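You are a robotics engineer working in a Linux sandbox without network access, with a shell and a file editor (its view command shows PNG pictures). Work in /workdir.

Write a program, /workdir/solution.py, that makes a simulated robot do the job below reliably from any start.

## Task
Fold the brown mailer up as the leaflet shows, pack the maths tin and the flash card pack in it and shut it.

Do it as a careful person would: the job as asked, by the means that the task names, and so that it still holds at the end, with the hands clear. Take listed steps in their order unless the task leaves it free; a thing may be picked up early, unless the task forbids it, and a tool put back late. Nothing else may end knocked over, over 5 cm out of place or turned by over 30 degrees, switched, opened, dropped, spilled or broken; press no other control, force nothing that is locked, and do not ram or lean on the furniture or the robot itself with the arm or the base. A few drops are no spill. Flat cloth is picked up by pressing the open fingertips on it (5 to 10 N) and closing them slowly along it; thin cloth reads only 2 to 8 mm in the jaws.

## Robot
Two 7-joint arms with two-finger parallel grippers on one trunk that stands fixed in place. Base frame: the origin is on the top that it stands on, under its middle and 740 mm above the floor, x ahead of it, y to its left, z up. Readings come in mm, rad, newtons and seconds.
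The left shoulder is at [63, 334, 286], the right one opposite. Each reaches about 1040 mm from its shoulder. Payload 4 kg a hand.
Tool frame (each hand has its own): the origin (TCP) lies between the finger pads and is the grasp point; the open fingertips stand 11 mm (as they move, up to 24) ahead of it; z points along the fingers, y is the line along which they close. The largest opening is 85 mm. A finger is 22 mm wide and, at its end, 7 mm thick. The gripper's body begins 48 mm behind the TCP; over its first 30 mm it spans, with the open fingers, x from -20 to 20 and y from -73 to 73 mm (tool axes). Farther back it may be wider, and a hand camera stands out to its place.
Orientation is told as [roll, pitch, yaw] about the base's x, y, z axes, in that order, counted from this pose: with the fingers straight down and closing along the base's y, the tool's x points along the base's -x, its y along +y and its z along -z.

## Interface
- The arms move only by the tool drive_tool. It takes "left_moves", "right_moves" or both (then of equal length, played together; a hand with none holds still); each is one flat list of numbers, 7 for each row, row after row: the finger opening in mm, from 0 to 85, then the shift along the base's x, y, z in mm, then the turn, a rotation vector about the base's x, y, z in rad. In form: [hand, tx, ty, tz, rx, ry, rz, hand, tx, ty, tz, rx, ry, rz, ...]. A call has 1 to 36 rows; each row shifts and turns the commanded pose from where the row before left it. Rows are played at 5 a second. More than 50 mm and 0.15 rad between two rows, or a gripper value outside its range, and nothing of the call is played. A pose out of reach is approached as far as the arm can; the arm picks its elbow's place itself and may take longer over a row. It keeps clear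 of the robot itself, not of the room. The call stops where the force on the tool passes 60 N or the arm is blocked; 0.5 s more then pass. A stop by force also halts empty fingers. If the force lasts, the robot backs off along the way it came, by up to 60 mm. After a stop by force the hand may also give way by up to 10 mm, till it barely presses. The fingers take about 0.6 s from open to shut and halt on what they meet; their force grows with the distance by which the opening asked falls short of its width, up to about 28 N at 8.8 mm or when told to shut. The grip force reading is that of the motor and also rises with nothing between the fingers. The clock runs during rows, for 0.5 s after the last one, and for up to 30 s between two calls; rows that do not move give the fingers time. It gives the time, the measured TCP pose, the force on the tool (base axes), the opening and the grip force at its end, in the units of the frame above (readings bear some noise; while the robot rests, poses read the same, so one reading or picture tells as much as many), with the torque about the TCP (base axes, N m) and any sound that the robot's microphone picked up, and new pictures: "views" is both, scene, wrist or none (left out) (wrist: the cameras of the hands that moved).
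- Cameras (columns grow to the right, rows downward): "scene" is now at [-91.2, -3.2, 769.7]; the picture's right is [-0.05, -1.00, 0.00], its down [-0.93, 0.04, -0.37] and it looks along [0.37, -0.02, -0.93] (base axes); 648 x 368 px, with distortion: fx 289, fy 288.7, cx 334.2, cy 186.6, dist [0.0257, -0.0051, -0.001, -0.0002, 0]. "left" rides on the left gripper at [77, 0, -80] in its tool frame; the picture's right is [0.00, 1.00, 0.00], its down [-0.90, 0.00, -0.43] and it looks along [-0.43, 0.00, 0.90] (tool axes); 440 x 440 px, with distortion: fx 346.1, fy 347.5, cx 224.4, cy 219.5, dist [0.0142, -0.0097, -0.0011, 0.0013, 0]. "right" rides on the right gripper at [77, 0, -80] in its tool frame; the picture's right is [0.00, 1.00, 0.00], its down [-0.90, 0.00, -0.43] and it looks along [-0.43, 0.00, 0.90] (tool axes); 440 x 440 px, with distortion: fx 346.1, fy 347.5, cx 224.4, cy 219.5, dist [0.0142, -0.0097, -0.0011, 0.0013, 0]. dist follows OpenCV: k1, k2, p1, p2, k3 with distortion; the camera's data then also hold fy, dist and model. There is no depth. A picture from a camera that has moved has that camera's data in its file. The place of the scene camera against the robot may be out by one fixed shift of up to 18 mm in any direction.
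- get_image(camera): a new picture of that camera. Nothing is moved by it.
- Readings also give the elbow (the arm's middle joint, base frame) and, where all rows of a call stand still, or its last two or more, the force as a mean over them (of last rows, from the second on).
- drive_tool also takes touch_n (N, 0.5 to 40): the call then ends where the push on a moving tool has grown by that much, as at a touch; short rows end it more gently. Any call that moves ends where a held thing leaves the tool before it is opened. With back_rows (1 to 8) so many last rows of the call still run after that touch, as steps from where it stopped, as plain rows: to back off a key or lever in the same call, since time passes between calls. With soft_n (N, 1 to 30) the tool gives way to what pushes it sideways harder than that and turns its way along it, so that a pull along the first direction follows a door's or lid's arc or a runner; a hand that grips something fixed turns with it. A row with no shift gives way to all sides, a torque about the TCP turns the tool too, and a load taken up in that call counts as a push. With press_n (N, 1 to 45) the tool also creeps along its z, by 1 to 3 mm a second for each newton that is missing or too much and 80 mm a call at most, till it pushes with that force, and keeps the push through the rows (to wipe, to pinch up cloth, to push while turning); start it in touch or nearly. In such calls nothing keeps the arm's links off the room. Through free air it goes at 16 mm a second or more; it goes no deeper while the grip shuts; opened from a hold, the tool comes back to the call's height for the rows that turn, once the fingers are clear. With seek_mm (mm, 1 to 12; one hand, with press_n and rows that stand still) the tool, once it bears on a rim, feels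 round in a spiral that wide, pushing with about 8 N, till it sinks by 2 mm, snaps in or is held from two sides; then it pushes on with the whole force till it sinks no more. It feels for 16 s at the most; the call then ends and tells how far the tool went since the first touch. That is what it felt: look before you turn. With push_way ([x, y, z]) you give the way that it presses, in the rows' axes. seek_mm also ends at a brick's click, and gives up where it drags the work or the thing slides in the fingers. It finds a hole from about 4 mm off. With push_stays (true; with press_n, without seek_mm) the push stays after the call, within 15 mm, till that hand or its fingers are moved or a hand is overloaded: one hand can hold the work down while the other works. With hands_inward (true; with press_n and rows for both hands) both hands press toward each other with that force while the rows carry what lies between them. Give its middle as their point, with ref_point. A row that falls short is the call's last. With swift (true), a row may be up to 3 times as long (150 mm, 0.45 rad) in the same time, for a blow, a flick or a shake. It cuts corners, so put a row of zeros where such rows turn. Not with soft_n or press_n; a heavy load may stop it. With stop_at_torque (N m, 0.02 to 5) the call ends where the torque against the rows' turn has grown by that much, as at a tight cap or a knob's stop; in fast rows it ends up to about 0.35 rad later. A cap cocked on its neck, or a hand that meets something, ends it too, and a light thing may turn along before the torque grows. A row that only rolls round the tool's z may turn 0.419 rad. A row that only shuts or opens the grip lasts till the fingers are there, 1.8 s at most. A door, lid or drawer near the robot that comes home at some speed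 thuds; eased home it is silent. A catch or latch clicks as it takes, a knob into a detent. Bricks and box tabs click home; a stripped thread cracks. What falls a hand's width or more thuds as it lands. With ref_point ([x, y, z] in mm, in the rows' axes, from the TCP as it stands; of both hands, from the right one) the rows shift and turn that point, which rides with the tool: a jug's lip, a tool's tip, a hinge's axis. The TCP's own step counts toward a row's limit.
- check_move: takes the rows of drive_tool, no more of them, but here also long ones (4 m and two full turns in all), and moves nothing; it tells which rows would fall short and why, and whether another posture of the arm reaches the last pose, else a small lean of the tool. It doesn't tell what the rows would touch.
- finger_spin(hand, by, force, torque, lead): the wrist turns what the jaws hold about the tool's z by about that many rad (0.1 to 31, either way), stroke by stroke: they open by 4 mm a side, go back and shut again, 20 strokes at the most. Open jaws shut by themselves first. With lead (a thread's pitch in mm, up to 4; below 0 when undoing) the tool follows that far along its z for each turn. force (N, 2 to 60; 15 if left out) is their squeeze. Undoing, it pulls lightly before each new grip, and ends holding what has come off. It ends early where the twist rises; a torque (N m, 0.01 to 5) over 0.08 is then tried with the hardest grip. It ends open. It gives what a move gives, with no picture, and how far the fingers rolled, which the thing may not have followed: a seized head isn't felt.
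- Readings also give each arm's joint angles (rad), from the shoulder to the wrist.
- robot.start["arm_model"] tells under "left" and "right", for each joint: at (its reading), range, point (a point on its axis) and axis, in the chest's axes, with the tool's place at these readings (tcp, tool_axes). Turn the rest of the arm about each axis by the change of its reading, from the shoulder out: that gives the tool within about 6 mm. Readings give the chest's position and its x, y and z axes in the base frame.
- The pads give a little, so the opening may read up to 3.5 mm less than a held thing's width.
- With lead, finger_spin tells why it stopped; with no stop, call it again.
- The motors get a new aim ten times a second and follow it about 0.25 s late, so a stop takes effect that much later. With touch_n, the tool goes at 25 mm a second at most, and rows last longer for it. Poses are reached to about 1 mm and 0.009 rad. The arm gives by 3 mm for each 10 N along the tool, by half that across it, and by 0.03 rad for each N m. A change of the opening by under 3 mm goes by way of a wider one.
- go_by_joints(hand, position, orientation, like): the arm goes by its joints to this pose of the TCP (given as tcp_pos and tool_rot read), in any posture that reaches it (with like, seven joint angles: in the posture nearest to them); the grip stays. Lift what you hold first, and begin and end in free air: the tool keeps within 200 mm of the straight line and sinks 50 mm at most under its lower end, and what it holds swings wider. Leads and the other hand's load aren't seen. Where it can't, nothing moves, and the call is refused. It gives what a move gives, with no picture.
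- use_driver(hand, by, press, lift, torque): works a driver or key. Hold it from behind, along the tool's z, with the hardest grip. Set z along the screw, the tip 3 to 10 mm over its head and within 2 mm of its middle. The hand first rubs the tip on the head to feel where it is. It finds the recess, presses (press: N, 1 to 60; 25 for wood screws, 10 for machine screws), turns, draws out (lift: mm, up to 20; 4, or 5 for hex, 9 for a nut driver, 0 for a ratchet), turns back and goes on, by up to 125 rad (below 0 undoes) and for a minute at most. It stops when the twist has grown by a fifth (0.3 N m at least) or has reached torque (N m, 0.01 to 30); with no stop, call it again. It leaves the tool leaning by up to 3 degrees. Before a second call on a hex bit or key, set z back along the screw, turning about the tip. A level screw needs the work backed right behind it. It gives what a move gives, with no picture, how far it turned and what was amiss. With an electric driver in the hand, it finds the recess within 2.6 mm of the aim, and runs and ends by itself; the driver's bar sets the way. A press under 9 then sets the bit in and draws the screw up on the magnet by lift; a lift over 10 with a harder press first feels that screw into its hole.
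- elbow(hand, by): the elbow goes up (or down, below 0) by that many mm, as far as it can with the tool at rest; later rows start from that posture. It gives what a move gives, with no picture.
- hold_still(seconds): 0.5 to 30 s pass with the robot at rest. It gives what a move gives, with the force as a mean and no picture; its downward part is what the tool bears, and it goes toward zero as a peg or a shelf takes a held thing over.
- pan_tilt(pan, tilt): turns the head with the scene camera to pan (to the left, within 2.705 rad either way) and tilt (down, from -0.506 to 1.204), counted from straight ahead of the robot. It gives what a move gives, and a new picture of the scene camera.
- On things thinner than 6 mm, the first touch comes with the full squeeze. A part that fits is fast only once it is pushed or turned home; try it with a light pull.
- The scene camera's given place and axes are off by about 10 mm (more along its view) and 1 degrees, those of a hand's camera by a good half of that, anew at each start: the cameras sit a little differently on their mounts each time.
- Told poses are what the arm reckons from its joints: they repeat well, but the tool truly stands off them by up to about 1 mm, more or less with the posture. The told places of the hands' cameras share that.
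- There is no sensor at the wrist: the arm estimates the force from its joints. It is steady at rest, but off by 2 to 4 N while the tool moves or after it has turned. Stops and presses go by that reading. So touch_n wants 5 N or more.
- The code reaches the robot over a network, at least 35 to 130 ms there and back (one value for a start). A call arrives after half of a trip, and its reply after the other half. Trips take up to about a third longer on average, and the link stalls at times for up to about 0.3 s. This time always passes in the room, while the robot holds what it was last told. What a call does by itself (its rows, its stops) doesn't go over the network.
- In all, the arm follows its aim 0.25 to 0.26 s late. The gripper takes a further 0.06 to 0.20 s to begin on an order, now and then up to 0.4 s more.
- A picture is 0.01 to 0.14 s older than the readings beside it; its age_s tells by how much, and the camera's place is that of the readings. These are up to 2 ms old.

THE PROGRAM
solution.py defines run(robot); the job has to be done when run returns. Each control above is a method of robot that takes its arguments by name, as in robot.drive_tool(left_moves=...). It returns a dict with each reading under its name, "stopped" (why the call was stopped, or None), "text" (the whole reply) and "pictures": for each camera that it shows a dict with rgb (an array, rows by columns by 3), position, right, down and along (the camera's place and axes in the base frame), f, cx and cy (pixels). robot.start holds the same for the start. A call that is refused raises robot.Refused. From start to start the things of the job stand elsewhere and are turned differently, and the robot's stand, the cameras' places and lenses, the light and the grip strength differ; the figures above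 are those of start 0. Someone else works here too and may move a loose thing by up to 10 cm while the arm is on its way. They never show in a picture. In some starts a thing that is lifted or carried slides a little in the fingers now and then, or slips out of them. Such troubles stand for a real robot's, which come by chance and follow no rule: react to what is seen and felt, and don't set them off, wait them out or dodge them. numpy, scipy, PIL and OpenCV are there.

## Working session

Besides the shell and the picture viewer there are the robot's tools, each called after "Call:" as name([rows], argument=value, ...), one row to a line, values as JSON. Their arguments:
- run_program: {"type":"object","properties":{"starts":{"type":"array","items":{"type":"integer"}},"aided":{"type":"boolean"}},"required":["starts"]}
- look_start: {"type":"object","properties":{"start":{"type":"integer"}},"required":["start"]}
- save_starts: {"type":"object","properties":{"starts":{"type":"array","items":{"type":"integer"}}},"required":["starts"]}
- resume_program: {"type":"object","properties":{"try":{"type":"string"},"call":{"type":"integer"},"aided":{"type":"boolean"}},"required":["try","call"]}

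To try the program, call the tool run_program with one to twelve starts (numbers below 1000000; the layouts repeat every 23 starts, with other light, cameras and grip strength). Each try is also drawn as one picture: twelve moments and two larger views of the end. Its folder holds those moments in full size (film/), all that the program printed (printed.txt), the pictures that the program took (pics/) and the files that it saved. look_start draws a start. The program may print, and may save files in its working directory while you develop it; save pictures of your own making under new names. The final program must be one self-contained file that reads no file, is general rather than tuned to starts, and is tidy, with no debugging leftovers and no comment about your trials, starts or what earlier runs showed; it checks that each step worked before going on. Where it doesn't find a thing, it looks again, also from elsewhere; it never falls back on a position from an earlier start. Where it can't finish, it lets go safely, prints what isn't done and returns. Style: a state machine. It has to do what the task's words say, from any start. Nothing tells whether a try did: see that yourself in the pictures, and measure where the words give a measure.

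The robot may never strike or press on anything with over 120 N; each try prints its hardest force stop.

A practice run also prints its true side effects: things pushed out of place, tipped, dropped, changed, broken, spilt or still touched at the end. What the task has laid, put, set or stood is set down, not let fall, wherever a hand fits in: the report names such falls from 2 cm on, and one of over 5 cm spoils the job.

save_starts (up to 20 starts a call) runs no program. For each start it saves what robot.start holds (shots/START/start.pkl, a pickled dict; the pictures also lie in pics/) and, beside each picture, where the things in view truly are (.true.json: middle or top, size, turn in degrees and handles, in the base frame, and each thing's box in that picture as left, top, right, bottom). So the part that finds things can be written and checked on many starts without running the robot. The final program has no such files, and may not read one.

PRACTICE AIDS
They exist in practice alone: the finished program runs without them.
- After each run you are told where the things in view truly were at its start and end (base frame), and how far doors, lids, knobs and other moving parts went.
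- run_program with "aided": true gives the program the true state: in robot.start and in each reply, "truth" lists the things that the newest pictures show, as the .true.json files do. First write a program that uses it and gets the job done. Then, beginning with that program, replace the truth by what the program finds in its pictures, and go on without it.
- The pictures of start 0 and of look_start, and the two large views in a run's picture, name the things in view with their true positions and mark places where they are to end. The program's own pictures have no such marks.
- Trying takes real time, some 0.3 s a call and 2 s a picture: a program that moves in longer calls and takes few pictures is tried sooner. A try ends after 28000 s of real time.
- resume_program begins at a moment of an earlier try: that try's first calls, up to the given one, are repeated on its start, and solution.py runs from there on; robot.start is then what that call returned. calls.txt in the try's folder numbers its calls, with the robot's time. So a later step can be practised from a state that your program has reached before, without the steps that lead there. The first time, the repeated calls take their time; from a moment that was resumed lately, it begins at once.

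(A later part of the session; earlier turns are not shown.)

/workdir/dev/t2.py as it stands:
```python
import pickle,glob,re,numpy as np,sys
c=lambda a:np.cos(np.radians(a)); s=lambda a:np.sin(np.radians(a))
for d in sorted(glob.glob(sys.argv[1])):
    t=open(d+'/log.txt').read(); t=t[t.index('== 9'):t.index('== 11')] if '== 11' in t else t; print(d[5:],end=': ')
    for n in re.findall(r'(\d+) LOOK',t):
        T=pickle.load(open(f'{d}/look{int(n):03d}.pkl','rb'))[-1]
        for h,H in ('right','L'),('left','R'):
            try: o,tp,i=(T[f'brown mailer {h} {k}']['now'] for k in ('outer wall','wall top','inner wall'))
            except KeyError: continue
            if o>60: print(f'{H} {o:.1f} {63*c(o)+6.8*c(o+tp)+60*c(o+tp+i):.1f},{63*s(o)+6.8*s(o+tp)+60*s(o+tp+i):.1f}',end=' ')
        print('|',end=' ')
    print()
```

Call:
resume_program(try="048_start5", call=142, aided=true)

```text
start 5: the program ran to its end; ended at 414 s after 74 calls; force stops 0; side effects: kit box flap is still touched; picture: runs/049_start5/film.png
truly, at the start (base frame, mm): brown mailer middle [256.0, 94.0, 2.0], turned 65.0 degrees; maths tin middle [249.0, -200.0, 9.0], turned -146.0 degrees; brown mailer inside top [253.0, 96.0, 3.0], turned 65.0 degrees; flash card pack middle [255.0, 473.0, 9.0], turned -67.0 degrees; brown mailer front wall middle [345.0, 52.0, 2.0], turned to 0.0 degrees (shut 90.0, open 0.0); brown mailer left front ear middle [286.0, -69.0, 2.0], turned to -0.0 degrees (shut 90.0, open 0.0); brown mailer right inner wall middle [346.0, 283.0, 2.0], turned to 0.0 degrees (shut 90.0, open 0.0); brown mailer left outer wall middle [196.0, -32.0, 2.0], turned to 0.0 degrees (shut 90.0, open 0.0); brown mailer left wall top middle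 [181.0, -64.0, 2.0], turned to 0.0 degrees (shut 90.0, open 0.0); brown mailer right wall top middle [331.0, 252.0, 2.0], turned to 0.0 degrees (shut 90.0, open 0.0); brown mailer right front ear middle [402.0, 175.0, 2.0], turned to -0.0 degrees (shut 90.0, open 0.0); brown mailer left inner wall middle [167.0, -95.0, 2.0], turned to 0.0 degrees (shut 90.0, open 0.0); brown mailer right outer wall middle [316.0, 221.0, 2.0], turned to 0.0 degrees (shut 90.0, open 0.0); brown mailer back wall middle [168.0, 136.0, 2.0], turned to -0.0 degrees (shut 90.0, open 0.0); brown mailer left back ear middle [111.0, 14.0, 2.0], turned to 0.0 degrees (shut 90.0, open 0.0); brown mailer right back ear middle [227.0, 258.0, 2.0], turned to 0.0 degrees (shut 90.0, open 0.0)
truly, at the end (base frame, mm): brown mailer middle [300.0, -6.0, 47.0], turned 77.0 degrees; maths tin middle [301.0, -340.0, 9.0], turned -151.0 degrees; brown mailer inside top [296.0, -5.0, 46.0], turned 77.0 degrees; flash card pack middle [255.0, 473.0, 9.0], turned -67.0 degrees; brown mailer right front ear middle [340.0, 98.0, 120.0], turned to 79.9 degrees (shut 90.0, open 0.0); brown mailer left front ear middle [290.0, -116.0, 120.0], turned to 81.4 degrees (shut 90.0, open 0.0); brown mailer right wall top middle [298.0, 146.0, 85.0], turned to 36.3 degrees (shut 90.0, open 0.0); brown mailer right inner wall middle [278.0, 124.0, 100.0], turned to 58.3 degrees (shut 90.0, open 0.0); brown mailer right outer wall middle [312.0, 122.0, 65.0], turned to 51.3 degrees (shut 90.0, open 0.0); brown mailer left wall top middle [231.0, -143.0, 84.0], turned to 36.9 degrees (shut 90.0, open 0.0); brown mailer front wall middle [343.0, -16.0, 125.0], turned to 52.6 degrees (shut 90.0, open 0.0); brown mailer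 left outer wall middle [255.0, -128.0, 65.0], turned to 49.9 degrees (shut 90.0, open 0.0); brown mailer left inner wall middle [225.0, -115.0, 98.0], turned to 62.6 degrees (shut 90.0, open 0.0); brown mailer right back ear middle [263.0, 116.0, 40.0], turned to 77.7 degrees (shut 90.0, open 0.0); brown mailer left back ear middle [213.0, -99.0, 40.0], turned to 79.9 degrees (shut 90.0, open 0.0); brown mailer right lid wing middle [166.0, 149.0, 54.0], turned to 0.8 degrees (shut 90.0, open 0.0)
truly, parts that move: brown mailer front wall turns from 90 (shut) to 0 (open) degrees: 0 at the start, 0 to 90.1 on the way, 52.6 at the end; brown mailer left front ear turns from 90 (shut) to 0 (open) degrees: -0 at the start, -0 to 148.2 on the way, 81.4 at the end; brown mailer right inner wall turns from 90 (shut) to 0 (open) degrees: 0 at the start, 0 to 110.9 on the way, 58.3 at the end; brown mailer left outer wall turns from 90 (shut) to 0 (open) degrees: 0 at the start, 0 to 90.2 on the way, 49.9 at the end; brown mailer left wall top turns from 90 (shut) to 0 (open) degrees: 0 at the start, 0 to 71.7 on the way, 36.9 at the end; brown mailer right wall top turns from 90 (shut) to 0 (open) degrees: 0 at the start, 0 to 79.6 on the way, 36.3 at the end; brown mailer right front ear turns from 90 (shut) to 0 (open) degrees: -0 at the start, -0 to 152.7 on the way, 79.9 at the end; brown mailer left inner wall turns from 90 (shut) to 0 (open) degrees: 0 at the start, 0 to 111.5 on the way, 62.6 at the end
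Could not seat the tabs: the mailer is not to be seen in the shape that it should have
Could not seat the tabs: the mailer is not to be seen in the shape that it should have
Could not seat the tabs: the mailer is not to be seen in the shape that it should have
Could not seat the tabs: the mailer is not to be seen in the shape that it should have
Not done: seat the tabs, pack the maths tin, pack the flash cards, fold the right wing, fold the left wing and the tuck flap, shut the lid
```

```bash
cd /workdir; python3 dev/t2.py 'runs/049_*'; grep -E 'squeeze|seat|wipe|release' runs/049*/log.txt | sed 's/ q [-0-9,]*//g' | cut -c1-170
```

```text
049_start5: | | R 90.0 -6.4,5.4 | L 61.4 -25.7,86.2 | | | | 
151 . 309.6 dr wipe_over:1158 r p 297,-275,44 F -2,0,-4 w 19.9 
152 . 313.0 dr wipe_over:1159 r p 266,-159,120 F 0,-1,-7 w 50.0 
153 . 317.6 dr wipe_over:1160 r p 254,-106,40 F -2,0,-4 w 31.3 
154 . 318.8 dr squeeze:1176 r p 254,-109,42 F -4,2,-6 w 22.9 
155 . 319.9 dr squeeze:1176 r p 255,-112,44 F -2,-2,-5 w 14.5 
156 . 321.1 dr squeeze:1176 r p 255,-115,46 F -3,-2,-5 w 9.7 
157 . 322.3 dr squeeze:1178 r p 255,-115,46 F -3,-2,-5 w 9.7 
158 . 324.5 dr squeeze:1179 r p 256,-115,39 F -3,-4,10 w 9.7 
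166 . 341.2 dr wipe_over:1158 l p 299,272,46 F 2,-1,-2 w 19.9 
167 . 344.6 dr wipe_over:1159 l p 268,156,122 F 2,1,-4 w 50.0 
168 . 349.2 dr wipe_over:1160 l p 254,105,42 F 1,-1,-1 w 30.9 
169 . 350.4 dr squeeze:1176 l p 255,107,44 F -1,-2,-4 w 22.1 
170 . 351.6 dr squeeze:1176 l p 255,110,46 F 0,-2,-4 w 16.0 
171 . 352.8 dr squeeze:1176 l p 256,112,47 F 0,-2,-6 w 9.2 
172 . 354.0 dr squeeze:1178 l p 256,112,47 F 0,-2,-6 w 9.2 
173 . 356.2 dr squeeze:1179 l p 256,112,42 F -1,0,19 w 9.2 
174 . 359.0 dr release_walls:1182 l p 256,114,136 F 1,-1,-4 w 35.3 r p 202,-92,139 F -2,-1,-4 w 34.9 
== 10 seat the tabs from call 174 t 359.0
```

```bash
cd /workdir; ls; wc -l src/*; cat src/f_job.py
```

```text
dev
pics
runs
shots
solution.py
src
start0
  178 src/a_geometry.py
  122 src/b_models.py
  179 src/c_vision.py
  103 src/d_rig.py
   92 src/e_planning.py
  754 src/f_job.py
   74 src/z_dev.py
 1502 total


# ---------------------------------------------------------------- hand poses on the mailer

def rest_pose(side):
    return Pose([330, 650 * side, 280], aim(50 * side), 85)


def ready_pose(side):
    """Clear of the mailer, with the hand's camera on it."""
    return Pose([390, 220 * side, 210], aim(55 * side, 55 * side, 30), 85)


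def with_front(box, pose, angle):
    """A pose that rides with the front wall as that is raised by an angle."""
    return pose.swung(box.point([HALF_DEPTH, 0, CARD / 2]), box.axes[:, 1], -angle)


def front_pinch(box, side, angle, opening, height=33):
    v, lean = (70, 0) if side == LEFT else (-75, 8)
    return with_front(box, box.hand([HALF_DEPTH, v, height], aim(-90, -90, lean), opening), angle - 90)


def tipped(box, pose, side, angle):
    """A pose that rides with the blank as one side of it is lifted off the table."""
    return pose.swung(box.point([0, -240 * side, 0]), box.axes[:, 0], side * angle)


def side_grip(box, side, out, z, lean, opening):
    """Fingers closing across a side wall, the inner one `out` mm outside its crease."""
    return box.hand([0, side * (HALF_WIDTH + out), z], aim(0, 90 * side, lean), opening, (0, side * opening / 2))


def lid_frame(box, back=85, fold=0):
    """On the lid's crease: x out of the lid's inner face, z along the lid."""
    return Frame(box.point([-HALF_DEPTH - WALL * cos(back), 0, CARD / 2 + WALL * sin(back)]),
                 box.axes @ about(Y, back - 90 + fold))


def wing_grip(lid, side, ahead, out, opening, along=72):
    """Fingers closing across a folded wing, the inner one `out` mm outside its crease."""
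    return eased(lid.hand([ahead, side * (LID_HALF_WIDTH + out), along], aim(90 * side, 90 * side, 45),
                          opening, (0, side * opening / 2)), side)


def corner_grip(box, fold, opening, lean, tuck=103):
    """Open fingers astride the tuck flap's crease, one on the lid and one on the flap."""
    lid = lid_frame(Frame.level(0, 0, 0), 88, fold)
    along_lid = lid.axes[:, 2]
    along_tuck = about(Y, tuck) @ along_lid
    corner = lid.point([0, 0, LID_DEPTH]) + 2 * unit(along_lid - along_tuck)
    on_lid, on_tuck = np.linalg.lstsq(np.array([along_lid, along_tuck]).T, opening * about(Y, lean) @ X, rcond=None)[0]
    return box.hand(corner + (on_tuck * along_tuck - on_lid * along_lid) / 2, aim(90, 0, lean), opening)


# Where the mailer stands for each step (x, y, yaw), so that both hands reach it.
STATIONS = {
    "back": (268, 4, 55), "handover": (240, 0, 0),
    ("ears", RIGHT): (250, -10, 30), ("ears", LEFT): (255, 10, -25),
    ("roll", RIGHT): (230, -10, 15), ("roll", LEFT): (230, 10, -15),
    ("wing", RIGHT): (240, 0, 35), ("wing", LEFT): (240, 0, -35),
}


def wall_shapes(side):
    """A side wall raised but straight, sprung back from being rolled, and rolled."""
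    return [{("outer", side): outer, ("top", side): top, ("inner", side): inner}
            for outer, top, inner in ((22, 0, 0), (42, 0, 0), (46, 25, 20), (46, 47, 54), (90, 81, 98))]


def require(condition, problem):
    if not condition:
        raise Setback(problem)


# ---------------------------------------------------------------- the job

class Job:
    """The steps of the job, and what is known of the things."""

    def __init__(self, robot):
        self.rig, self.mailer, self.table = Rig(robot), Mailer(), None
        self.tin = Item("maths tin", (150, 54, 17), tin_colour, packing_lean=8)
        self.cards = Item("flash card pack", (90, 56, 18), pack_colour, packing_lean=16)
        self.items = (self.tin, self.cards)
        self.folds = {name: 0 for name in Mailer.PANELS if name != "base"}
        self.holder = None  # the hand that has the front wall
        self.carried = None
        self.doubts = []  # what to check if the present step breaks off

    # ---- looking

    def views(self, *sides):
        return [self.rig.view(name) for name in ("scene", *(HAND[side] for side in sides))]

    def look(self, *sides, check=()):
        """Find the mailer, its folds near the angles in `folds`.

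        Each entry of `check` is a fold that may stand at any angle, or a list of shapes to choose from.
        """
        mailer, views = self.mailer, self.views(*sides)

        def settle(start):
            mailer.put(start)
            mailer.state.update(self.folds)
            play = {"x": 8, "y": 8, "yaw": 3, **{name: 5 if angle else 1.5 for name, angle in self.folds.items()}}
            return fit(mailer, views, play, spans=(24, 12, 6, 4, 3))

        expected = mailer.frame
        share = settle(expected)
        if share < 0.6:
            mailer.put(expected)
            mailer.state.update(self.folds)
            search(mailer, views[:1], 160, range(-60, 61, 4))
            share = settle(mailer.frame)
        for doubt in check:
            def misfit(shape):
                return max(abs(angle - self.folds[name]) for name, angle in shape.items())

            def score(shape):
                mailer.state.update(shape)
                return sum(view.agreement(mailer) for view in views) - 2 * misfit(shape)

            shapes = doubt if isinstance(doubt, list) else [{doubt: angle} for angle in range(0, 121, 10)]
            fitted = {name: mailer.state[name] for name in shapes[0]}
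            best = max([fitted, *shapes], key=score)
            mailer.state.update(fitted)
            if misfit(best) > 12:
                self.folds.update(best)
                share = settle(mailer.frame)
        require(share > 0.45, "the mailer is not to be seen in the shape that it should have")
        return mailer.frame

    def find(self, item):
        """Look for an item all over the table, from more places for as long as it isn't found."""
        rig, views = self.rig, []
        for side in HAND:
            rig.swing(side, rest_pose(side))
        for places in ([(330, 330, 0), (300, 70, 0)], [(200, 620, 60)], [(480, 500, 0), (330, 230, 20)]):
            for side in HAND:
                for x, y, heading in places:
                    rig.swing(side, Pose([x, y * side, 330], aim(heading * side), 85))
                    views.append(rig.view(HAND[side]))
                rig.swing(side, rest_pose(side))
            item.put(lifted(item.frame, 0))
            if self.spot(item, views + self.views(), 700):
                return
        raise Setback(f"the {item.name} is not to be found")

    def spot(self, item, views, reach):
        """Place an item by the views; tells whether they show it."""
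        before = dict(item.state)

        def settle(start, **play):
            item.state.update(start)
            search(item, views, 40, range(-30, 31, 6))
            share = fit(item, views, {"x": 6, "y": 6, "yaw": 6, **play}, spans=(20, 10, 6, 6))
            return sum(view.agreement(item) for view in views), share, dict(item.state)

        search(item, views, reach, [0] if item.state["pitch"] else range(-90, 90, 15))
        rough = dict(item.state)
        fits = [settle(rough)]
        if len(views) > 2 and self.rolled(LEFT) and self.beyond_box(item) < 90:
            # It may have fallen into the box, or lean on a wall.
            fits += [settle({**rough, "z": z, "pitch": pitch}, z=15, pitch=15)
                     for z, pitch in ((12, 0), (32, 25), (32, -25), (45, 50), (45, -50), (65, 0))]
        _, share, item.state = max(fits, key=lambda found: found[0])
        seen = share > 0.4 and max(view.agreement(item) for view in views) > 400
        if not seen:
            item.state = before
        return seen

    def beyond_box(self, item):
        """How far the item's middle lies outside the walls."""
        return (np.abs(self.mailer.frame.local(item.frame.origin)[:2]) - (HALF_DEPTH, HALF_WIDTH)).max()

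    # ---- moving the hands and the mailer

    def stand_ready(self, *sides):
        rig = self.rig
        for side in sorted(sides, key=lambda s: s * rig.told[s].place[1]):
            pose = ready_pose(side)
            if rig.told[side].place[2] < 200:
                rig.go(side, pose)
            rig.swing(side, pose)
            if rig.told[side].opening < 85:
                rig.grip(side, 85)

    def let_go(self):
        """Open both hands and draw them back out of the work."""
        rig = self.rig
        if self.holder:
            self.holder, self.folds["front"] = None, 48
        for side in HAND:
            pose = rig.told[side].grip(min(max(rig.width(side), 0) + 25, 85))
            back = eased(pose.moved(-90 * pose.axes[:, 2]), side)
            for way in ([pose] * 3, [back], [eased(back.raised(max(280 - back.place[2], 0)), side)]):
                try:
                    rig.go(side, *way, step=20)
                except (Setback, rig.robot.Refused):
                    continue

    def take_stock(self):
        """After a setback, see how the mailer stands."""
        if self.table:
            self.stand_ready(LEFT, RIGHT)
            self.look(LEFT, RIGHT, check=[*self.doubts, "back", "front", *self.doubts])
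        if self.carried:
            self.find(self.carried)
            self.carried = None

    def station(self, name):
        x, y, yaw = STATIONS[name]
        return Frame.level(x if name == "back" else np.clip(self.table.edge - 70, x - 25, x), y, yaw)

    def slide(self, side, name):
        """Slide the mailer to a station with the hand that holds it."""
        box, goal = self.mailer.frame, self.station(name)
        way = [box.take_along(self.rig.told[side], box.toward(goal, share)) for share in (0.25, 0.5, 0.75, 1)]
        self.rig.go(side, *way, step=25, turn=6)
        self.mailer.put(goal)
        require(self.rig.width(side) > 1.2, "the mailer has slipped out of the fingers")

    def hold_front(self, side, name):
        """Have the mailer at a station, its front wall upright between one hand's fingers."""
        rig = self.rig
        if self.holder == side:
            self.slide(side, name)
            return self.look(-side)
        box, other = self.mailer.frame, self.holder
        angle = 90 if other else self.folds["front"]
        rig.go(side, front_pinch(box, side, angle, 46, 110))
        box = self.look()
        rig.go(side, front_pinch(box, side, angle, 46, 90), front_pinch(box, side, angle, 46),
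               front_pinch(box, side, angle, 0), step=20, rest=3)
        require(1.2 < rig.width(side) < 7, "the front wall is not between the fingers")
        self.holder = side
        if other:
            rig.grip(other, 40)
            rig.go(other, rig.told[other].raised(90))
            self.stand_ready(other)
        leaning = max(angle, 62)  # upright, the wrist could come too near the shoulder on the way
        rig.go(side, front_pinch(box, side, leaning, 0))
        self.slide(side, name)
        box = self.mailer.frame
        rig.go(side, front_pinch(box, side, (leaning + 90) / 2, 0), front_pinch(box, side, 90, 0),
               front_pinch(box, side, 90, 0, 30), step=20)
        self.folds["front"] = 90
        return self.look(-side)

    # ---- the steps

    def survey(self):
        """Find the things, and learn from the flat blank how the cameras really sit."""
        rig, mailer = self.rig, self.mailer
        for side in sorted(HAND, key=lambda s: s * rig.told[s].place[1]):
            rig.swing(side, rest_pose(side))
        rig.take(rig.robot.pan_tilt(pan=0, tilt=1.2))
        views = self.views()
        mailer.put(Frame.level(220, 0, 0))
        search(mailer, views, 400, range(-180, 180, 4))
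        require(fit(mailer, views, {"x": 10, "y": 10, "yaw": 4}) > 0.2, "the mailer is not to be found")
        for side in HAND:
            for heading in (70 * side, 0, -70 * side):
                above = mailer.frame.point([10, 0, 320]) + 70 * about(Z, heading) @ X
                rig.swing(side, Pose(above, aim(heading), 85))
                views.append(rig.view(HAND[side]))
            rig.swing(side, Pose([290, 520 * side, 300], aim(30 * side), 85))
            views.append(rig.view(HAND[side]))
            rig.swing(side, rest_pose(side))
        share = fit(mailer, views, {"x": 25, "y": 25, "yaw": 4}, rig.cameras.values(), spans=(40, 20, 10, 5, 3, 3))
        require(share > 0.72, "the pictures of the blank do not agree")
        for item in self.items:
            item.put(Frame.level(220, 0, 0))
            if not self.spot(item, views, 700):
                self.find(item)
        self.table = Table(views, [mailer, *self.items])

    def clear_room(self):
        """Set the items aside where the blank and the fingers would sweep them along."""
        blank, swept = Mailer(), []
        stops = [self.mailer.frame, self.station("back"), self.station(("ears", LEFT))]
        for a, b in zip(stops, stops[1:]):
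            for share in np.linspace(0, 1, 20):
                blank.put(a.toward(b, share))
                swept += blank.slabs()
        for side in HAND:
            swept.append(self.station(("ears", side)).point([(-20, 0, 0), (20, 0, 0), (0, 295 * side, 0)]))
        for item, other in 2 * [self.items] + 2 * [self.items[::-1]]:
            if (self.table.footprint(item.slabs(), 0) & self.table.footprint(swept, 10)).any():
                # Failing a way out of the sweep, it goes to a spot from which the other hand can take it on.
                self.shift(item, lambda: itertools.chain.from_iterable(
                    self.way_aside(item, self.table.footprint(area, 20) | self.table.footprint(other.slabs(), 40), TRUNK)
                    for area in (swept, self.mailer.slabs())))

    def raise_front(self):
        """One hand holds the base down; the other scoops the front wall up with its fingertips."""
        rig = self.rig
        self.stand_ready(LEFT, RIGHT)
        box = self.look(LEFT, RIGHT, check=["front"])
        if self.folds["front"] > 20:
            return
        side = LEFT if box.origin[1] > -10 else RIGHT

        def press(spot, z):
            return eased(box.hand([*spot, z], aim(-90 * side, -90 * side, 14), 0), -side)

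        def scoop(finger, out, z, yaw, roll, lean):
            axes = about(Z, -side * yaw) @ about(Y, lean) @ about(X, -side * roll) @ aim(0)
            return box.hand([HALF_DEPTH + out, side * (12 - 33.5 * finger), z], axes, 60, (-11, 33.5 * side * finger))

        def arc(angle, radius=52):
            return scoop(-1, radius * cos(angle), radius * sin(angle), 0, 0, 35)

        scooping = np.vstack([TRUNK, hand_balls(scoop(1, 56, 0, 4, 4, -1)), hand_balls(arc(102))])
        spot = max(((u, v * side) for u in (-5, 5, 15) for v in (-30, 10, 50, -60, -85)),
                   key=lambda spot: min(8, *(gap(hand_balls(press(spot, z)), others)
                                             for z, others in ((0, scooping), (50, TRUNK), (100, TRUNK)))))
< truncated lines 335-493 >
...["top", side] < 35:
            raising = way((150, 130, 25, 20), (142, 28, 25, 20), (112, 34, 25, 20), (95, 60, 25, 50), (70, 88, 25, 50),
                          (40, 106, 25, 50), (10, 112, 25, 50))
            bending = way((-12, 104, 25, 50), (-28, 90, 22, 50))
        else:  # creased already: the outer finger does the raising
            raising = way((70, 170, 40, 85), (40, 90, 55, 85), (0, 92, 55, 85), (-17, 107, 55, 85), (-32, 115, 55, 85))
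            bending = way((-48, 117, 55, 85), (-48, 92, 38, 68))
        rig.go(side, *(eased(pose, side) for pose in raising[:2]))
        rig.go(side, *(eased(pose, side) for pose in raising[2:]), step=15)
        rig.go(side, *bending, *way((-38, 68, 18, 48), (-36, 52, 12, 42), (-33, 36, 6, 37), (-28, 17, 0, 31)),
               step=6, turn=4)
        self.squeeze(side, box)
        self.folds.update({**wall_shapes(side)[-1], "front": 86, "back": 85,
                           ("front ear", side): 90, ("back ear", side): 90})

    def straddle(self, side, box):
        """Take a rolled wall between the fingers from above."""
        self.rig.go(side, eased(side_grip(box, side, -28, 140, 0, 40), side), side_grip(box, side, -28, 80, 0, 40))
        self.rig.go(side, side_grip(box, side, -28, 17, 0, 36), step=15)
        self.squeeze(side, box)

    def squeeze(self, side, box):
        """Shut the fingers on a rolled wall, then slide them down it lightly to draw its tabs into their slots."""
        rig = self.rig
        for out, z, opening in ((-20, 19, 22), (-13, 21, 14), (-4, 23, 0)):
            rig.go(side, side_grip(box, side, out, z, 0, opening), step=5, rest=2)
        require(6 < rig.width(side) < 13, "an inner wall has not come down over the ears")
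        rig.grip(side, 5.5)
        rig.go(side, *map(rig.told[side].raised, (-15, -15, -15, -12)), step=3)

    def release_walls(self, *sides):
        self.rig.move({side: [self.rig.told[side].grip(35).raised(z) for z in (0, 0, 0, 100)] for side in sides})

    def seat_tabs(self):
        """Press on both wall tops till the four tabs have clicked into their slots."""
        rig = self.rig
        for side in (RIGHT, LEFT):
            self.roll_wall(side)
        for squeezed in (None, LEFT, RIGHT):
            if squeezed:
                self.straddle(squeezed, self.look())
                self.release_walls(squeezed)
            box = self.look()
            for heights, step in (([95, 75], 40), ([62], 4), ([95], 20)):
                rig.move({side: [box.hand([5, 103 * side, height], aim(0), 0) for height in heights]
                          for side in HAND}, step=step)
            if rig.clicks >= 4:
                break
        self.stand_ready(LEFT, RIGHT)
        self.look(LEFT, RIGHT, check=self.doubts)
        require(self.rolled(LEFT) and self.rolled(RIGHT), "a side wall has come undone")
        require(rig.clicks >= 4, "not all of the tabs have clicked home")

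    def obstacles(self, item, side, fixed):
        """What a hand has to keep clear of, with the other arm at rest."""
        other, idle = self.cards if item is self.tin else self.tin, rest_pose(-side)
        elbow = shoulder(-side) + 420 * unit(unit((idle.wrist - shoulder(-side)) * [1, 1, 0]) + 3 * Z)
        return np.vstack([fixed, rod(shoulder(-side), elbow, 70), hand_balls(idle), other.balls(other.frame)])

    def holds(self, item, fixed):
        around = {side: self.obstacles(item, side, fixed) for side in HAND}
        return [hold for hold in Hold.all(item)
                if all(hold.allows(pose, around[hold.side]) for pose in [hold.at(item.frame),
                                                                         *hold.approach(item.frame)[1:]])]

    def way_aside(self, item, taken, fixed):
        """Ways to a free spot, first to those from which the item can go straight into the box."""
        holds, spots = self.holds(item, fixed), self.table.spots(item, taken)
        packing = [hold for hold in Hold.all(item) if hold.fits_box and hold.lean >= 0]
        around = {side: self.obstacles(item, side, fixed) for side in HAND}

        def handy(spot):
            return any(np.linalg.norm(pose.wrist - shoulder(hold.side)) > WRIST_RANGE[0] + 8
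                       and hold.allows(pose, around[hold.side])
                       for hold in packing if hold.side * spot.origin[1] > 0 for pose in [hold.at(spot)])

        start = lifted(item.frame, 35)
        for route in [], *([Frame(start.origin + 150 * about(Z, way) @ X, start.axes)] for way in (0, 60, -60)):
            for choice in filter(handy, spots), spots:
                for spot, hold in itertools.product(choice, holds[:10]):
                    if hold.allows(hold.at(spot), around[hold.side]):
                        yield hold, hold.carry([start, *route, lifted(spot, 35)], around[hold.side]), spot

    def way_in(self, item, level):
        """Ways into the box, over a side wall; failing those, to a handier spot."""
        box, beyond = self.mailer.frame, self.beyond_box(item)
        walls = np.vstack([TRUNK, self.mailer.balls(np.clip(beyond / 7 - 15, -15, 12))])
        side = np.sign(box.local(item.frame.origin)[1])
        route = [box.point([u, v * side, 85]) for u, v in ((60, 190), (6, 110), (5, 0)) if v < max(beyond + 110, 1)]
        for hold in self.holds(item, walls):
            if hold.fits_box:
                yaw = box.yaw - 90 * hold.side - hold.heading
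                stops = [lifted(item.frame, 35 if beyond > 220 else 85), *(Frame(place, about(Z, yaw)) for place in route)]
                if beyond > 80 or abs(wrap(yaw - item.frame.yaw)) < 90:
                    yield hold, hold.carry(stops, TRUNK), Frame(box.point([2, 0, level]), about(Z, yaw))
        other = self.cards if item is self.tin else self.tin
        if beyond > 0:
            yield from self.way_aside(item, self.table.footprint(self.mailer.slabs() + other.slabs(), 30), walls)

    def shift(self, item, ways):
        """Pick an item up and set it down, by the first of `ways()` that the arm can go."""
        rig = self.rig
        for _ in range(4):
            hold, way, goal = self.hover(item, ways())
            side, planned = hold.side, item.frame
            if not self.spot(item, self.views(side), 140):
                self.leave(side)
                self.find(item)
            elif np.linalg.norm(item.frame.origin - planned.origin) < 10 and abs(item.state["yaw"] - planned.yaw) < 6:
                break
            else:
                self.leave(side)
        else:
            raise Setback(f"the {item.name} is not where it was seen")
        grasp, self.carried = hold.at(item.frame), item
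        rig.go(side, hold.approach(item.frame)[-1], grasp, grasp.grip(way[0].opening), step=20, rest=3)
        require(abs(rig.width(side) - item.size[1]) < 6, f"the {item.name} is not between the fingers")
        rig.go(side, *way, step=25, laden=True)
        require(abs(rig.width(side) - item.size[1]) < 6, f"the {item.name} has slipped out of the fingers")
        down = hold.at(goal, way[0].opening)
        rig.go(side, down.raised(12), step=20, laden=True)
        rig.go(side, down, step=5, laden=True)
        item.put(goal)
        rig.grip(side, item.size[1] + 14)
        rig.go(side, rig.told[side].raised(40), eased(rig.told[side].raised(120), side), step=25)
        seen = self.spot(item, [rig.view(HAND[side])], 60)
        self.leave(side)
        require(seen, f"the {item.name} is not where it was set down")
        self.carried = None

    def hover(self, item, ways):
        """Bring a hand over an item, for the first way that proves to be in reach."""
        rig = self.rig
        for hold, way, goal in itertools.islice((choice for choice in ways if choice[1]), 12):
            high, near, low = hold.approach(item.frame)
            try:
                rig.swing(-hold.side, rest_pose(-hold.side))
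                rig.swing(hold.side, high)
            except rig.robot.Refused:
                continue
            if rig.can_go(hold.side, [near, low, hold.at(item.frame), *way, hold.at(goal)]):
                rig.go(hold.side, near)
                return hold, way, goal
        raise Setback(f"no hand can move the {item.name}")

    def leave(self, side):
        pose = self.rig.told[side]
        self.rig.go(side, eased(pose.moved([40, 0, max(260 - pose.place[2], 0)]), side).grip(85))

    def in_box(self, item):
        """Whether the item is inside, clear of where the lid's flaps go."""
        corners = self.mailer.frame.local(item.slabs()[0].reshape(-1, 3))
        return (corners > (-70, -92, -9)).all() and (corners < (55, 92, 60)).all()

    def pack(self, item):
        """Lay the tin on the floor of the box and the cards on the tin."""
        level = CARD if item is self.tin else CARD + self.tin.size[2]
        for _ in range(3):
            self.look()
            if not self.in_box(item) or any(way for _, way, _ in self.way_in(item, level)):
                self.shift(item, lambda: self.way_in(item, level))
            if self.in_box(item):
                return
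        raise Setback(f"the {item.name} is not in the box")

    def fold_wing(self, side):
        """One hand holds the lid by its tuck flap; the other wipes a wing round and squeezes it flat."""
        rig = self.rig
        self.stand_ready(LEFT, RIGHT)
        lid = lid_frame(self.look(LEFT, RIGHT))

        def on_tuck(along, opening):
            return lid.hand([0, -5 * side, along], aim(90 * side), opening)

        rig.go(-side, Pose([350, -150 * side, 320], aim(20 * side), 50), on_tuck(230, 50))
        lid = lid_frame(self.look(side))
        rig.go(-side, on_tuck(215, 50), on_tuck(140, 50), on_tuck(140, 0), step=25, rest=3)
        require(1.2 < rig.width(-side) < 7, "the tuck flap is not between the fingers")
        self.slide(-side, ("wing", side))
        lid = lid_frame(self.look(side))

        def way(*points):
            return [wing_grip(lid, side, *point) for point in points]

        rig.go(side, *way((20, 100, 48, 110), (-25, 90, 48, 90), (-25, 33, 48)))
        rig.go(side, *way((10, 31, 48), (28, 19, 48), (38, 0, 48), (36, -15, 42), (28, -25, 33), (16, -28, 21)), step=5)
        rig.go(side, *way((1.5, -28, 0)), step=6, rest=30)
        require(5 < rig.width(side) < 12, "a wing has not come round")
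        self.folds["wing", side] = 101
        if side == LEFT:
            self.fold_tuck(lid)
        rig.go(side, *way((20, -26, 26), (36, -15, 44), (38, 20, 48), (38, 80, 48, 110)), step=15)
        if side == RIGHT:
            rig.grip(LEFT, 50)
            rig.go(LEFT, rig.told[LEFT].raised(80), Pose([350, 150, 320], aim(-20), 85))

    def fold_tuck(self, lid):
        """With the lid held by its wing, crease the tuck flap just square, as its spring keeps the lid shut."""
        rig = self.rig

        def way(opening, *points):
            return [lid.hand([ahead, 5, along], aim(90, 180, 8), opening, (0, opening / 2)) for ahead, along in points]

        rig.grip(RIGHT, 30)
        rig.go(RIGHT, rig.told[RIGHT].raised(65), *way(0, (-22, 205), (-22, 205), (-18, 172)), step=25)
        rig.go(RIGHT, *way(0, (10, 170), (28, 158), (39, 140), (41, 126)), step=8)
        rig.go(RIGHT, *way(0, (39, 145), (30, 180)), *way(44, (30, 180)), step=12, rest=2)
        rig.go(RIGHT, *way(44, (36, 152)), *way(43, (40, 135)), *way(41, (39, 122)), step=6)
        self.folds["tuck"] = 98

    def shut(self):
        """The right hand steers the tuck flap in and presses the lid home; the left one backs the box."""
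        rig, box = self.rig, self.look()

        def behind(u, z):
            return box.hand([u, 5, z], aim(180, 180, 3), 70)

        def on_lid(fold, lean):
            return box.hand(box.local(lid_frame(box, 88, fold).point([-2, 0, 102])), aim(90, 0, lean), 46, (0, -25))

        rig.go(RIGHT, *(corner_grip(box, *point) for point in ((0, 42, -12), (15, 42, -2), (30, 43, 10), (45, 44, 22))),
               step=8, turn=3.5)
        rig.go(LEFT, *(box.hand([-20, 230, 170], aim(heading), 70) for heading in (20, -60, -130)),
               box.hand([-95, 110, 170], aim(-160), 70), behind(-100, 130), behind(-100, 40))
        rig.go(LEFT, behind(-82, 40), step=6)
        for fold, lean in ((54, 28), (62, 33), (68, 36), (74, 38)):
            rig.go(RIGHT, corner_grip(box, fold, 46, lean), step=6, turn=3.5)
            require(rig.force(RIGHT)[2] < 20, "the lid has caught on a wall")
        rig.go(RIGHT, on_lid(77, 10), on_lid(84, -8), on_lid(91, -8), step=5, turn=3.5, rest=2)
        rig.move({RIGHT: [rig.told[RIGHT].raised(100)], LEFT: [behind(-100, 60), behind(-100, 200)]})
        self.folds.update({"lid": 92, "tuck": 88, "back": 87})
        self.stand_ready(RIGHT, LEFT)
        self.look(LEFT, RIGHT, check=["lid"])
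        require(self.mailer.state["lid"] + self.mailer.state["back"] > 174, "the lid has not stayed shut")


# ---------------------------------------------------------------- the state machine

TRIES = 4

STATES = {  # state: (step, next state)
    "find the things": (Job.survey, "make room"),
    "make room": (Job.clear_room, "raise the front wall"),
    "raise the front wall": (Job.raise_front, "raise the back wall"),
    "raise the back wall": (Job.raise_back, "fold the right ears"),
    "fold the right ears": (lambda job: job.fold_ears(RIGHT), "raise the right wall"),
    "raise the right wall": (lambda job: job.raise_side(RIGHT), "fold the left ears"),
    "fold the left ears": (lambda job: job.fold_ears(LEFT), "raise the left wall"),
    "raise the left wall": (lambda job: job.raise_side(LEFT), "roll the right wall"),
    "roll the right wall": (lambda job: job.roll_wall(RIGHT), "roll the left wall"),
    "roll the left wall": (lambda job: job.roll_wall(LEFT), "seat the tabs"),
    "seat the tabs": (Job.seat_tabs, "pack the maths tin"),
    "pack the maths tin": (lambda job: job.pack(job.tin), "pack the flash cards"),
    "pack the flash cards": (lambda job: job.pack(job.cards), "fold the right wing"),
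    "fold the right wing": (lambda job: job.fold_wing(RIGHT), "fold the left wing and the tuck flap"),
    "fold the left wing and the tuck flap": (lambda job: job.fold_wing(LEFT), "shut the lid"),
    "shut the lid": (Job.shut, "done"),
}


def run(robot):
    job, state, setbacks = Job(robot), "find the things", 0
    while state != "done":
        step, following = STATES[state]
        try:
            if setbacks:
                job.take_stock()
            step(job)
            state, setbacks, job.doubts = following, 0, []
        except (Setback, robot.Refused) as problem:
            print(f"Could not {state}: {problem}")
            job.let_go()
            setbacks += 1
            if setbacks == TRIES:
                names = list(STATES)
                print("Not done:", ", ".join(names[names.index(state):]))
                return
    print("The mailer is folded, packed and shut.")
```

```bash
cd /workdir; sed -n 330,500p src/f_job.py
```

```text
               scoop(-1, 56, -0.5, -4, 4.7, 0),
               *(scoop(-1, 54, 22 * sin(lean) - 0.5, -4, 4.7, lean) for lean in (8, 16, 25, 33)), step=2, turn=2.3)
        rig.go(side, scoop(-1, 52, 16, -4, 4.7, 35), arc(30), step=3, turn=3)
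        rig.go(side, *map(arc, (45, 60, 75, 90, 102, 80, 60, 45, 35)), arc(30, 90), arc(50, 150), step=12)
        rig.go(-side, press(spot, 110))
        self.stand_ready(LEFT, RIGHT)
        self.folds["front"] = 46
        self.look(LEFT, RIGHT, check=["front"])
        require(self.folds["front"] > 20, "the front wall has stayed flat")

    def raise_back(self):
        """The right hand gets under the lid and creases the back wall well past upright."""
        rig = self.rig
        self.stand_ready(RIGHT)
        box = self.hold_front(LEFT, "back")
        held, flat = rig.told[LEFT], self.folds["back"] < 20

        def under(angle, radius, v, lean):
            place = [-HALF_DEPTH - radius * cos(angle) - 8 * sin(angle), v, radius * sin(angle) + 3 - 5 * cos(angle)]
            return eased(box.hand(place, aim(50, -130, lean), 0), RIGHT)

        def outside(distance, ahead, height):
            return under(0, 170, -75, 61).moved(distance * about(Z, box.yaw - 130) @ X + [ahead, 0, height])

        rig.move({LEFT: [tipped(box, held, RIGHT, 11 * flat)],
                  RIGHT: [outside(60, 60, 90), outside(55, 0, 24)]}, turn=7)
        rig.go(RIGHT, outside(0, 0, 24), step=15)
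        if flat:
            def press(z):
                return box.hand([20, 40, z], aim(-90, 0, 12), 0)

            free = with_front(box, held, -40).grip(50)
            rig.go(LEFT, held, with_front(box, held, -20), free.grip(0), free, free, free.moved(-60 * free.axes[:, 2]),
                   step=20, turn=6)
            self.holder, self.folds["front"] = None, 48
            rig.go(LEFT, press(90), press(20))
            rig.go(LEFT, press(-3), step=5)
            rig.go(RIGHT, under(30, 170, -75, 68), under(60, 170, -70, 66), under(90, 160, -55, 60), step=20)
            rig.go(RIGHT, under(60, 170, -70, 66), under(25, 170, -75, 68), step=25)
            rig.go(LEFT, press(90))
            self.folds["back"] = 33
            self.look(check=["back"])
            require(self.folds["back"] >= 20, "the back wall has stayed flat")
            box = self.hold_front(LEFT, "back")
            held = rig.told[LEFT]
        rig.go(RIGHT, under(60, 150, -70, 66), under(80, 110, -45, 60), under(95, 52, 0, 56), step=20)
        # The left hand leans the front wall out of the lid's way and back.
        for stroke, rest in ((((115, 50, 30), (140, 36, 48)), 20),
                             (((120, 48, 35), (100, 56, 15), (80, 62, 0), (62, 66, 0)), 0)):
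            rig.move({LEFT: [with_front(box, held, -away) for _, _, away in stroke],
                      RIGHT: [under(angle, 52, 0, lean) for angle, lean, _ in stroke]}, step=10, turn=6, rest=rest)
        self.folds["back"] = 68
        rig.go(RIGHT, box.hand([-150, -200, 60], aim(50, -130, 65), 0),
               box.hand([-100, -280, 160], aim(0, -105, 30), 0))
        self.stand_ready(RIGHT)
        self.look(RIGHT, check=["back"])
        require(self.mailer.state["back"] > 55, "the back wall has sprung back")

    def fold_ears(self, side):
        """Push both ears of one side in past square with the shut fingers."""
        rig = self.rig
        if self.holder == side:
            self.slide(side, "handover")
        box = self.hold_front(-side, ("ears", side))
        ears = {("front ear", side): HALF_DEPTH, ("back ear", side): -75}
        self.doubts = list(ears)
        for name, u in ears.items():
            def push(angle, radius=42, above=0):
                swivel = np.clip((angle - 30) / 60, 0, 1) * (u < 0)  # keeps the hand off the lid's wing
                heading = side * (90 - 45 * swivel)
                place = [u - np.sign(u) * radius * sin(angle), side * (101 + radius * cos(angle)),
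                         28 + 1.2 * (abs(u) - HALF_DEPTH) * max(sin(angle), 0) + above]
                return eased(box.hand(place, aim(heading, heading, 38 - 12 * swivel), 0), side)

            if self.folds[name] < 65:
                rig.go(side, push(-25, 110, 50), push(-30, 80), push(-45))
                rig.go(side, *map(push, (0, 30, 60, 90, 115, 135)), step=12, rest=9)
                self.folds[name] = 82
                rig.go(side, *map(push, (115, 90, 60, 35)), push(30, 90), step=15)
        rig.go(side, eased(box.hand([30, 230 * side, 110], aim(90 * side, 90 * side, 30), 0), side))
        self.stand_ready(side)
        self.look(side, check=ears)
        require(min(self.folds[name] for name in ears) >= 65, "an ear has sprung back")

    def raise_side(self, side):
        """Tip the mailer, get the shut fingers under one side flap and crease it upward."""
        rig, wall = self.rig, ("outer", side)
        box = self.mailer.frame if self.holder == -side else self.hold_front(-side, ("ears", side))
        held, self.doubts = rig.told[-side], [wall]

        def under(out, z):
            return eased(box.hand([0, side * (HALF_WIDTH + out), z], aim(90 * side, 90 * side, 42), 0), side)

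        def arc(angle, radius=102):
            return under(radius * cos(angle), radius * sin(angle))

        rig.go(side, under(170, 70))
        rig.move({-side: [tipped(box, held, side, 8)], side: [under(165, 10)]}, turn=3.5)
        rig.go(side, under(106, 10), step=15)
        rig.go(-side, held, step=15, turn=3)
        rig.go(side, *map(arc, (20, 40, 60, 80)), step=15, rest=6)
        self.folds[wall] = 38
        rig.go(side, arc(60), arc(35), arc(25, 160), under(165, 140), step=20)
        self.stand_ready(side)
        self.look(side, check=[wall])
        require(self.folds[wall] > 25, "a side wall has stayed flat")

    def rolled(self, side):
        return self.folds["inner", side] > 80

    def roll_wall(self, side):
        """Roll a side wall over its ears, while the other hand keeps the front and back walls upright."""
        rig, self.doubts = self.rig, [wall_shapes(s) for s in HAND]
        if self.rolled(side):
            return
        if self.rolled(-side):
            if rig.width(-side) > 13:
                self.straddle(-side, self.mailer.frame)
            rig.grip(-side, 0)
            self.slide(-side, ("roll", side))
            self.wipe_over(side, self.look(side))
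            self.release_walls(LEFT, RIGHT)
            return
        box = self.hold_front(side, ("roll", side))

        def on_ears(u, z):
            return box.hand([u, -108 * side, z], aim(-90 * side), 85)

        rig.go(-side, on_ears(30, 170), on_ears(-4, 140), on_ears(-6, 80))
        rig.go(-side, on_ears(-6, 66), on_ears(0, 63), on_ears(8, 58), on_ears(8, 54), step=3)
        self.folds["back"] = 85
        box = self.look(check=["back"])
        require(self.mailer.state["back"] > 78, "the back wall is not held upright")
        rig.grip(side, 40)
        rig.go(side, rig.told[side].raised(100), box.hand([40, 200 * side, 170], aim(45 * side), 40))
        self.wipe_over(side, box)
        self.holder = None
        rig.go(-side, on_ears(8, 120), on_ears(40, 170))
        self.stand_ready(-side)

    def wipe_over(self, side, box):
        """Stand a side wall up and wipe the inner wall down inside it."""
        rig = self.rig

        def way(*points):
            return [side_grip(box, side, *point) for point in points]

        if self.folds["top", side] < 35:
            raising = way((150, 130, 25, 20), (142, 28, 25, 20), (112, 34, 25, 20), (95, 60, 25, 50), (70, 88, 25, 50),
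                          (40, 106, 25, 50), (10, 112, 25, 50))
            bending = way((-12, 104, 25, 50), (-28, 90, 22, 50))
        else:  # creased already: the outer finger does the raising
            raising = way((70, 170, 40, 85), (40, 90, 55, 85), (0, 92, 55, 85), (-17, 107, 55, 85), (-32, 115, 55, 85))
            bending = way((-48, 117, 55, 85), (-48, 92, 38, 68))
        rig.go(side, *(eased(pose, side) for pose in raising[:2]))
        rig.go(side, *(eased(pose, side) for pose in raising[2:]), step=15)
        rig.go(side, *bending, *way((-38, 68, 18, 48), (-36, 52, 12, 42), (-33, 36, 6, 37), (-28, 17, 0, 31)),
               step=6, turn=4)
        self.squeeze(side, box)
        self.folds.update({**wall_shapes(side)[-1], "front": 86, "back": 85,
                           ("front ear", side): 90, ("back ear", side): 90})

    def straddle(self, side, box):
        """Take a rolled wall between the fingers from above."""
        self.rig.go(side, eased(side_grip(box, side, -28, 140, 0, 40), side), side_grip(box, side, -28, 80, 0, 40))
        self.rig.go(side, side_grip(box, side, -28, 17, 0, 36), step=15)
        self.squeeze(side, box)

    def squeeze(self, side, box):
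        """Shut the fingers on a rolled wall, then slide them down it lightly to draw its tabs into their slots."""
        rig = self.rig
```

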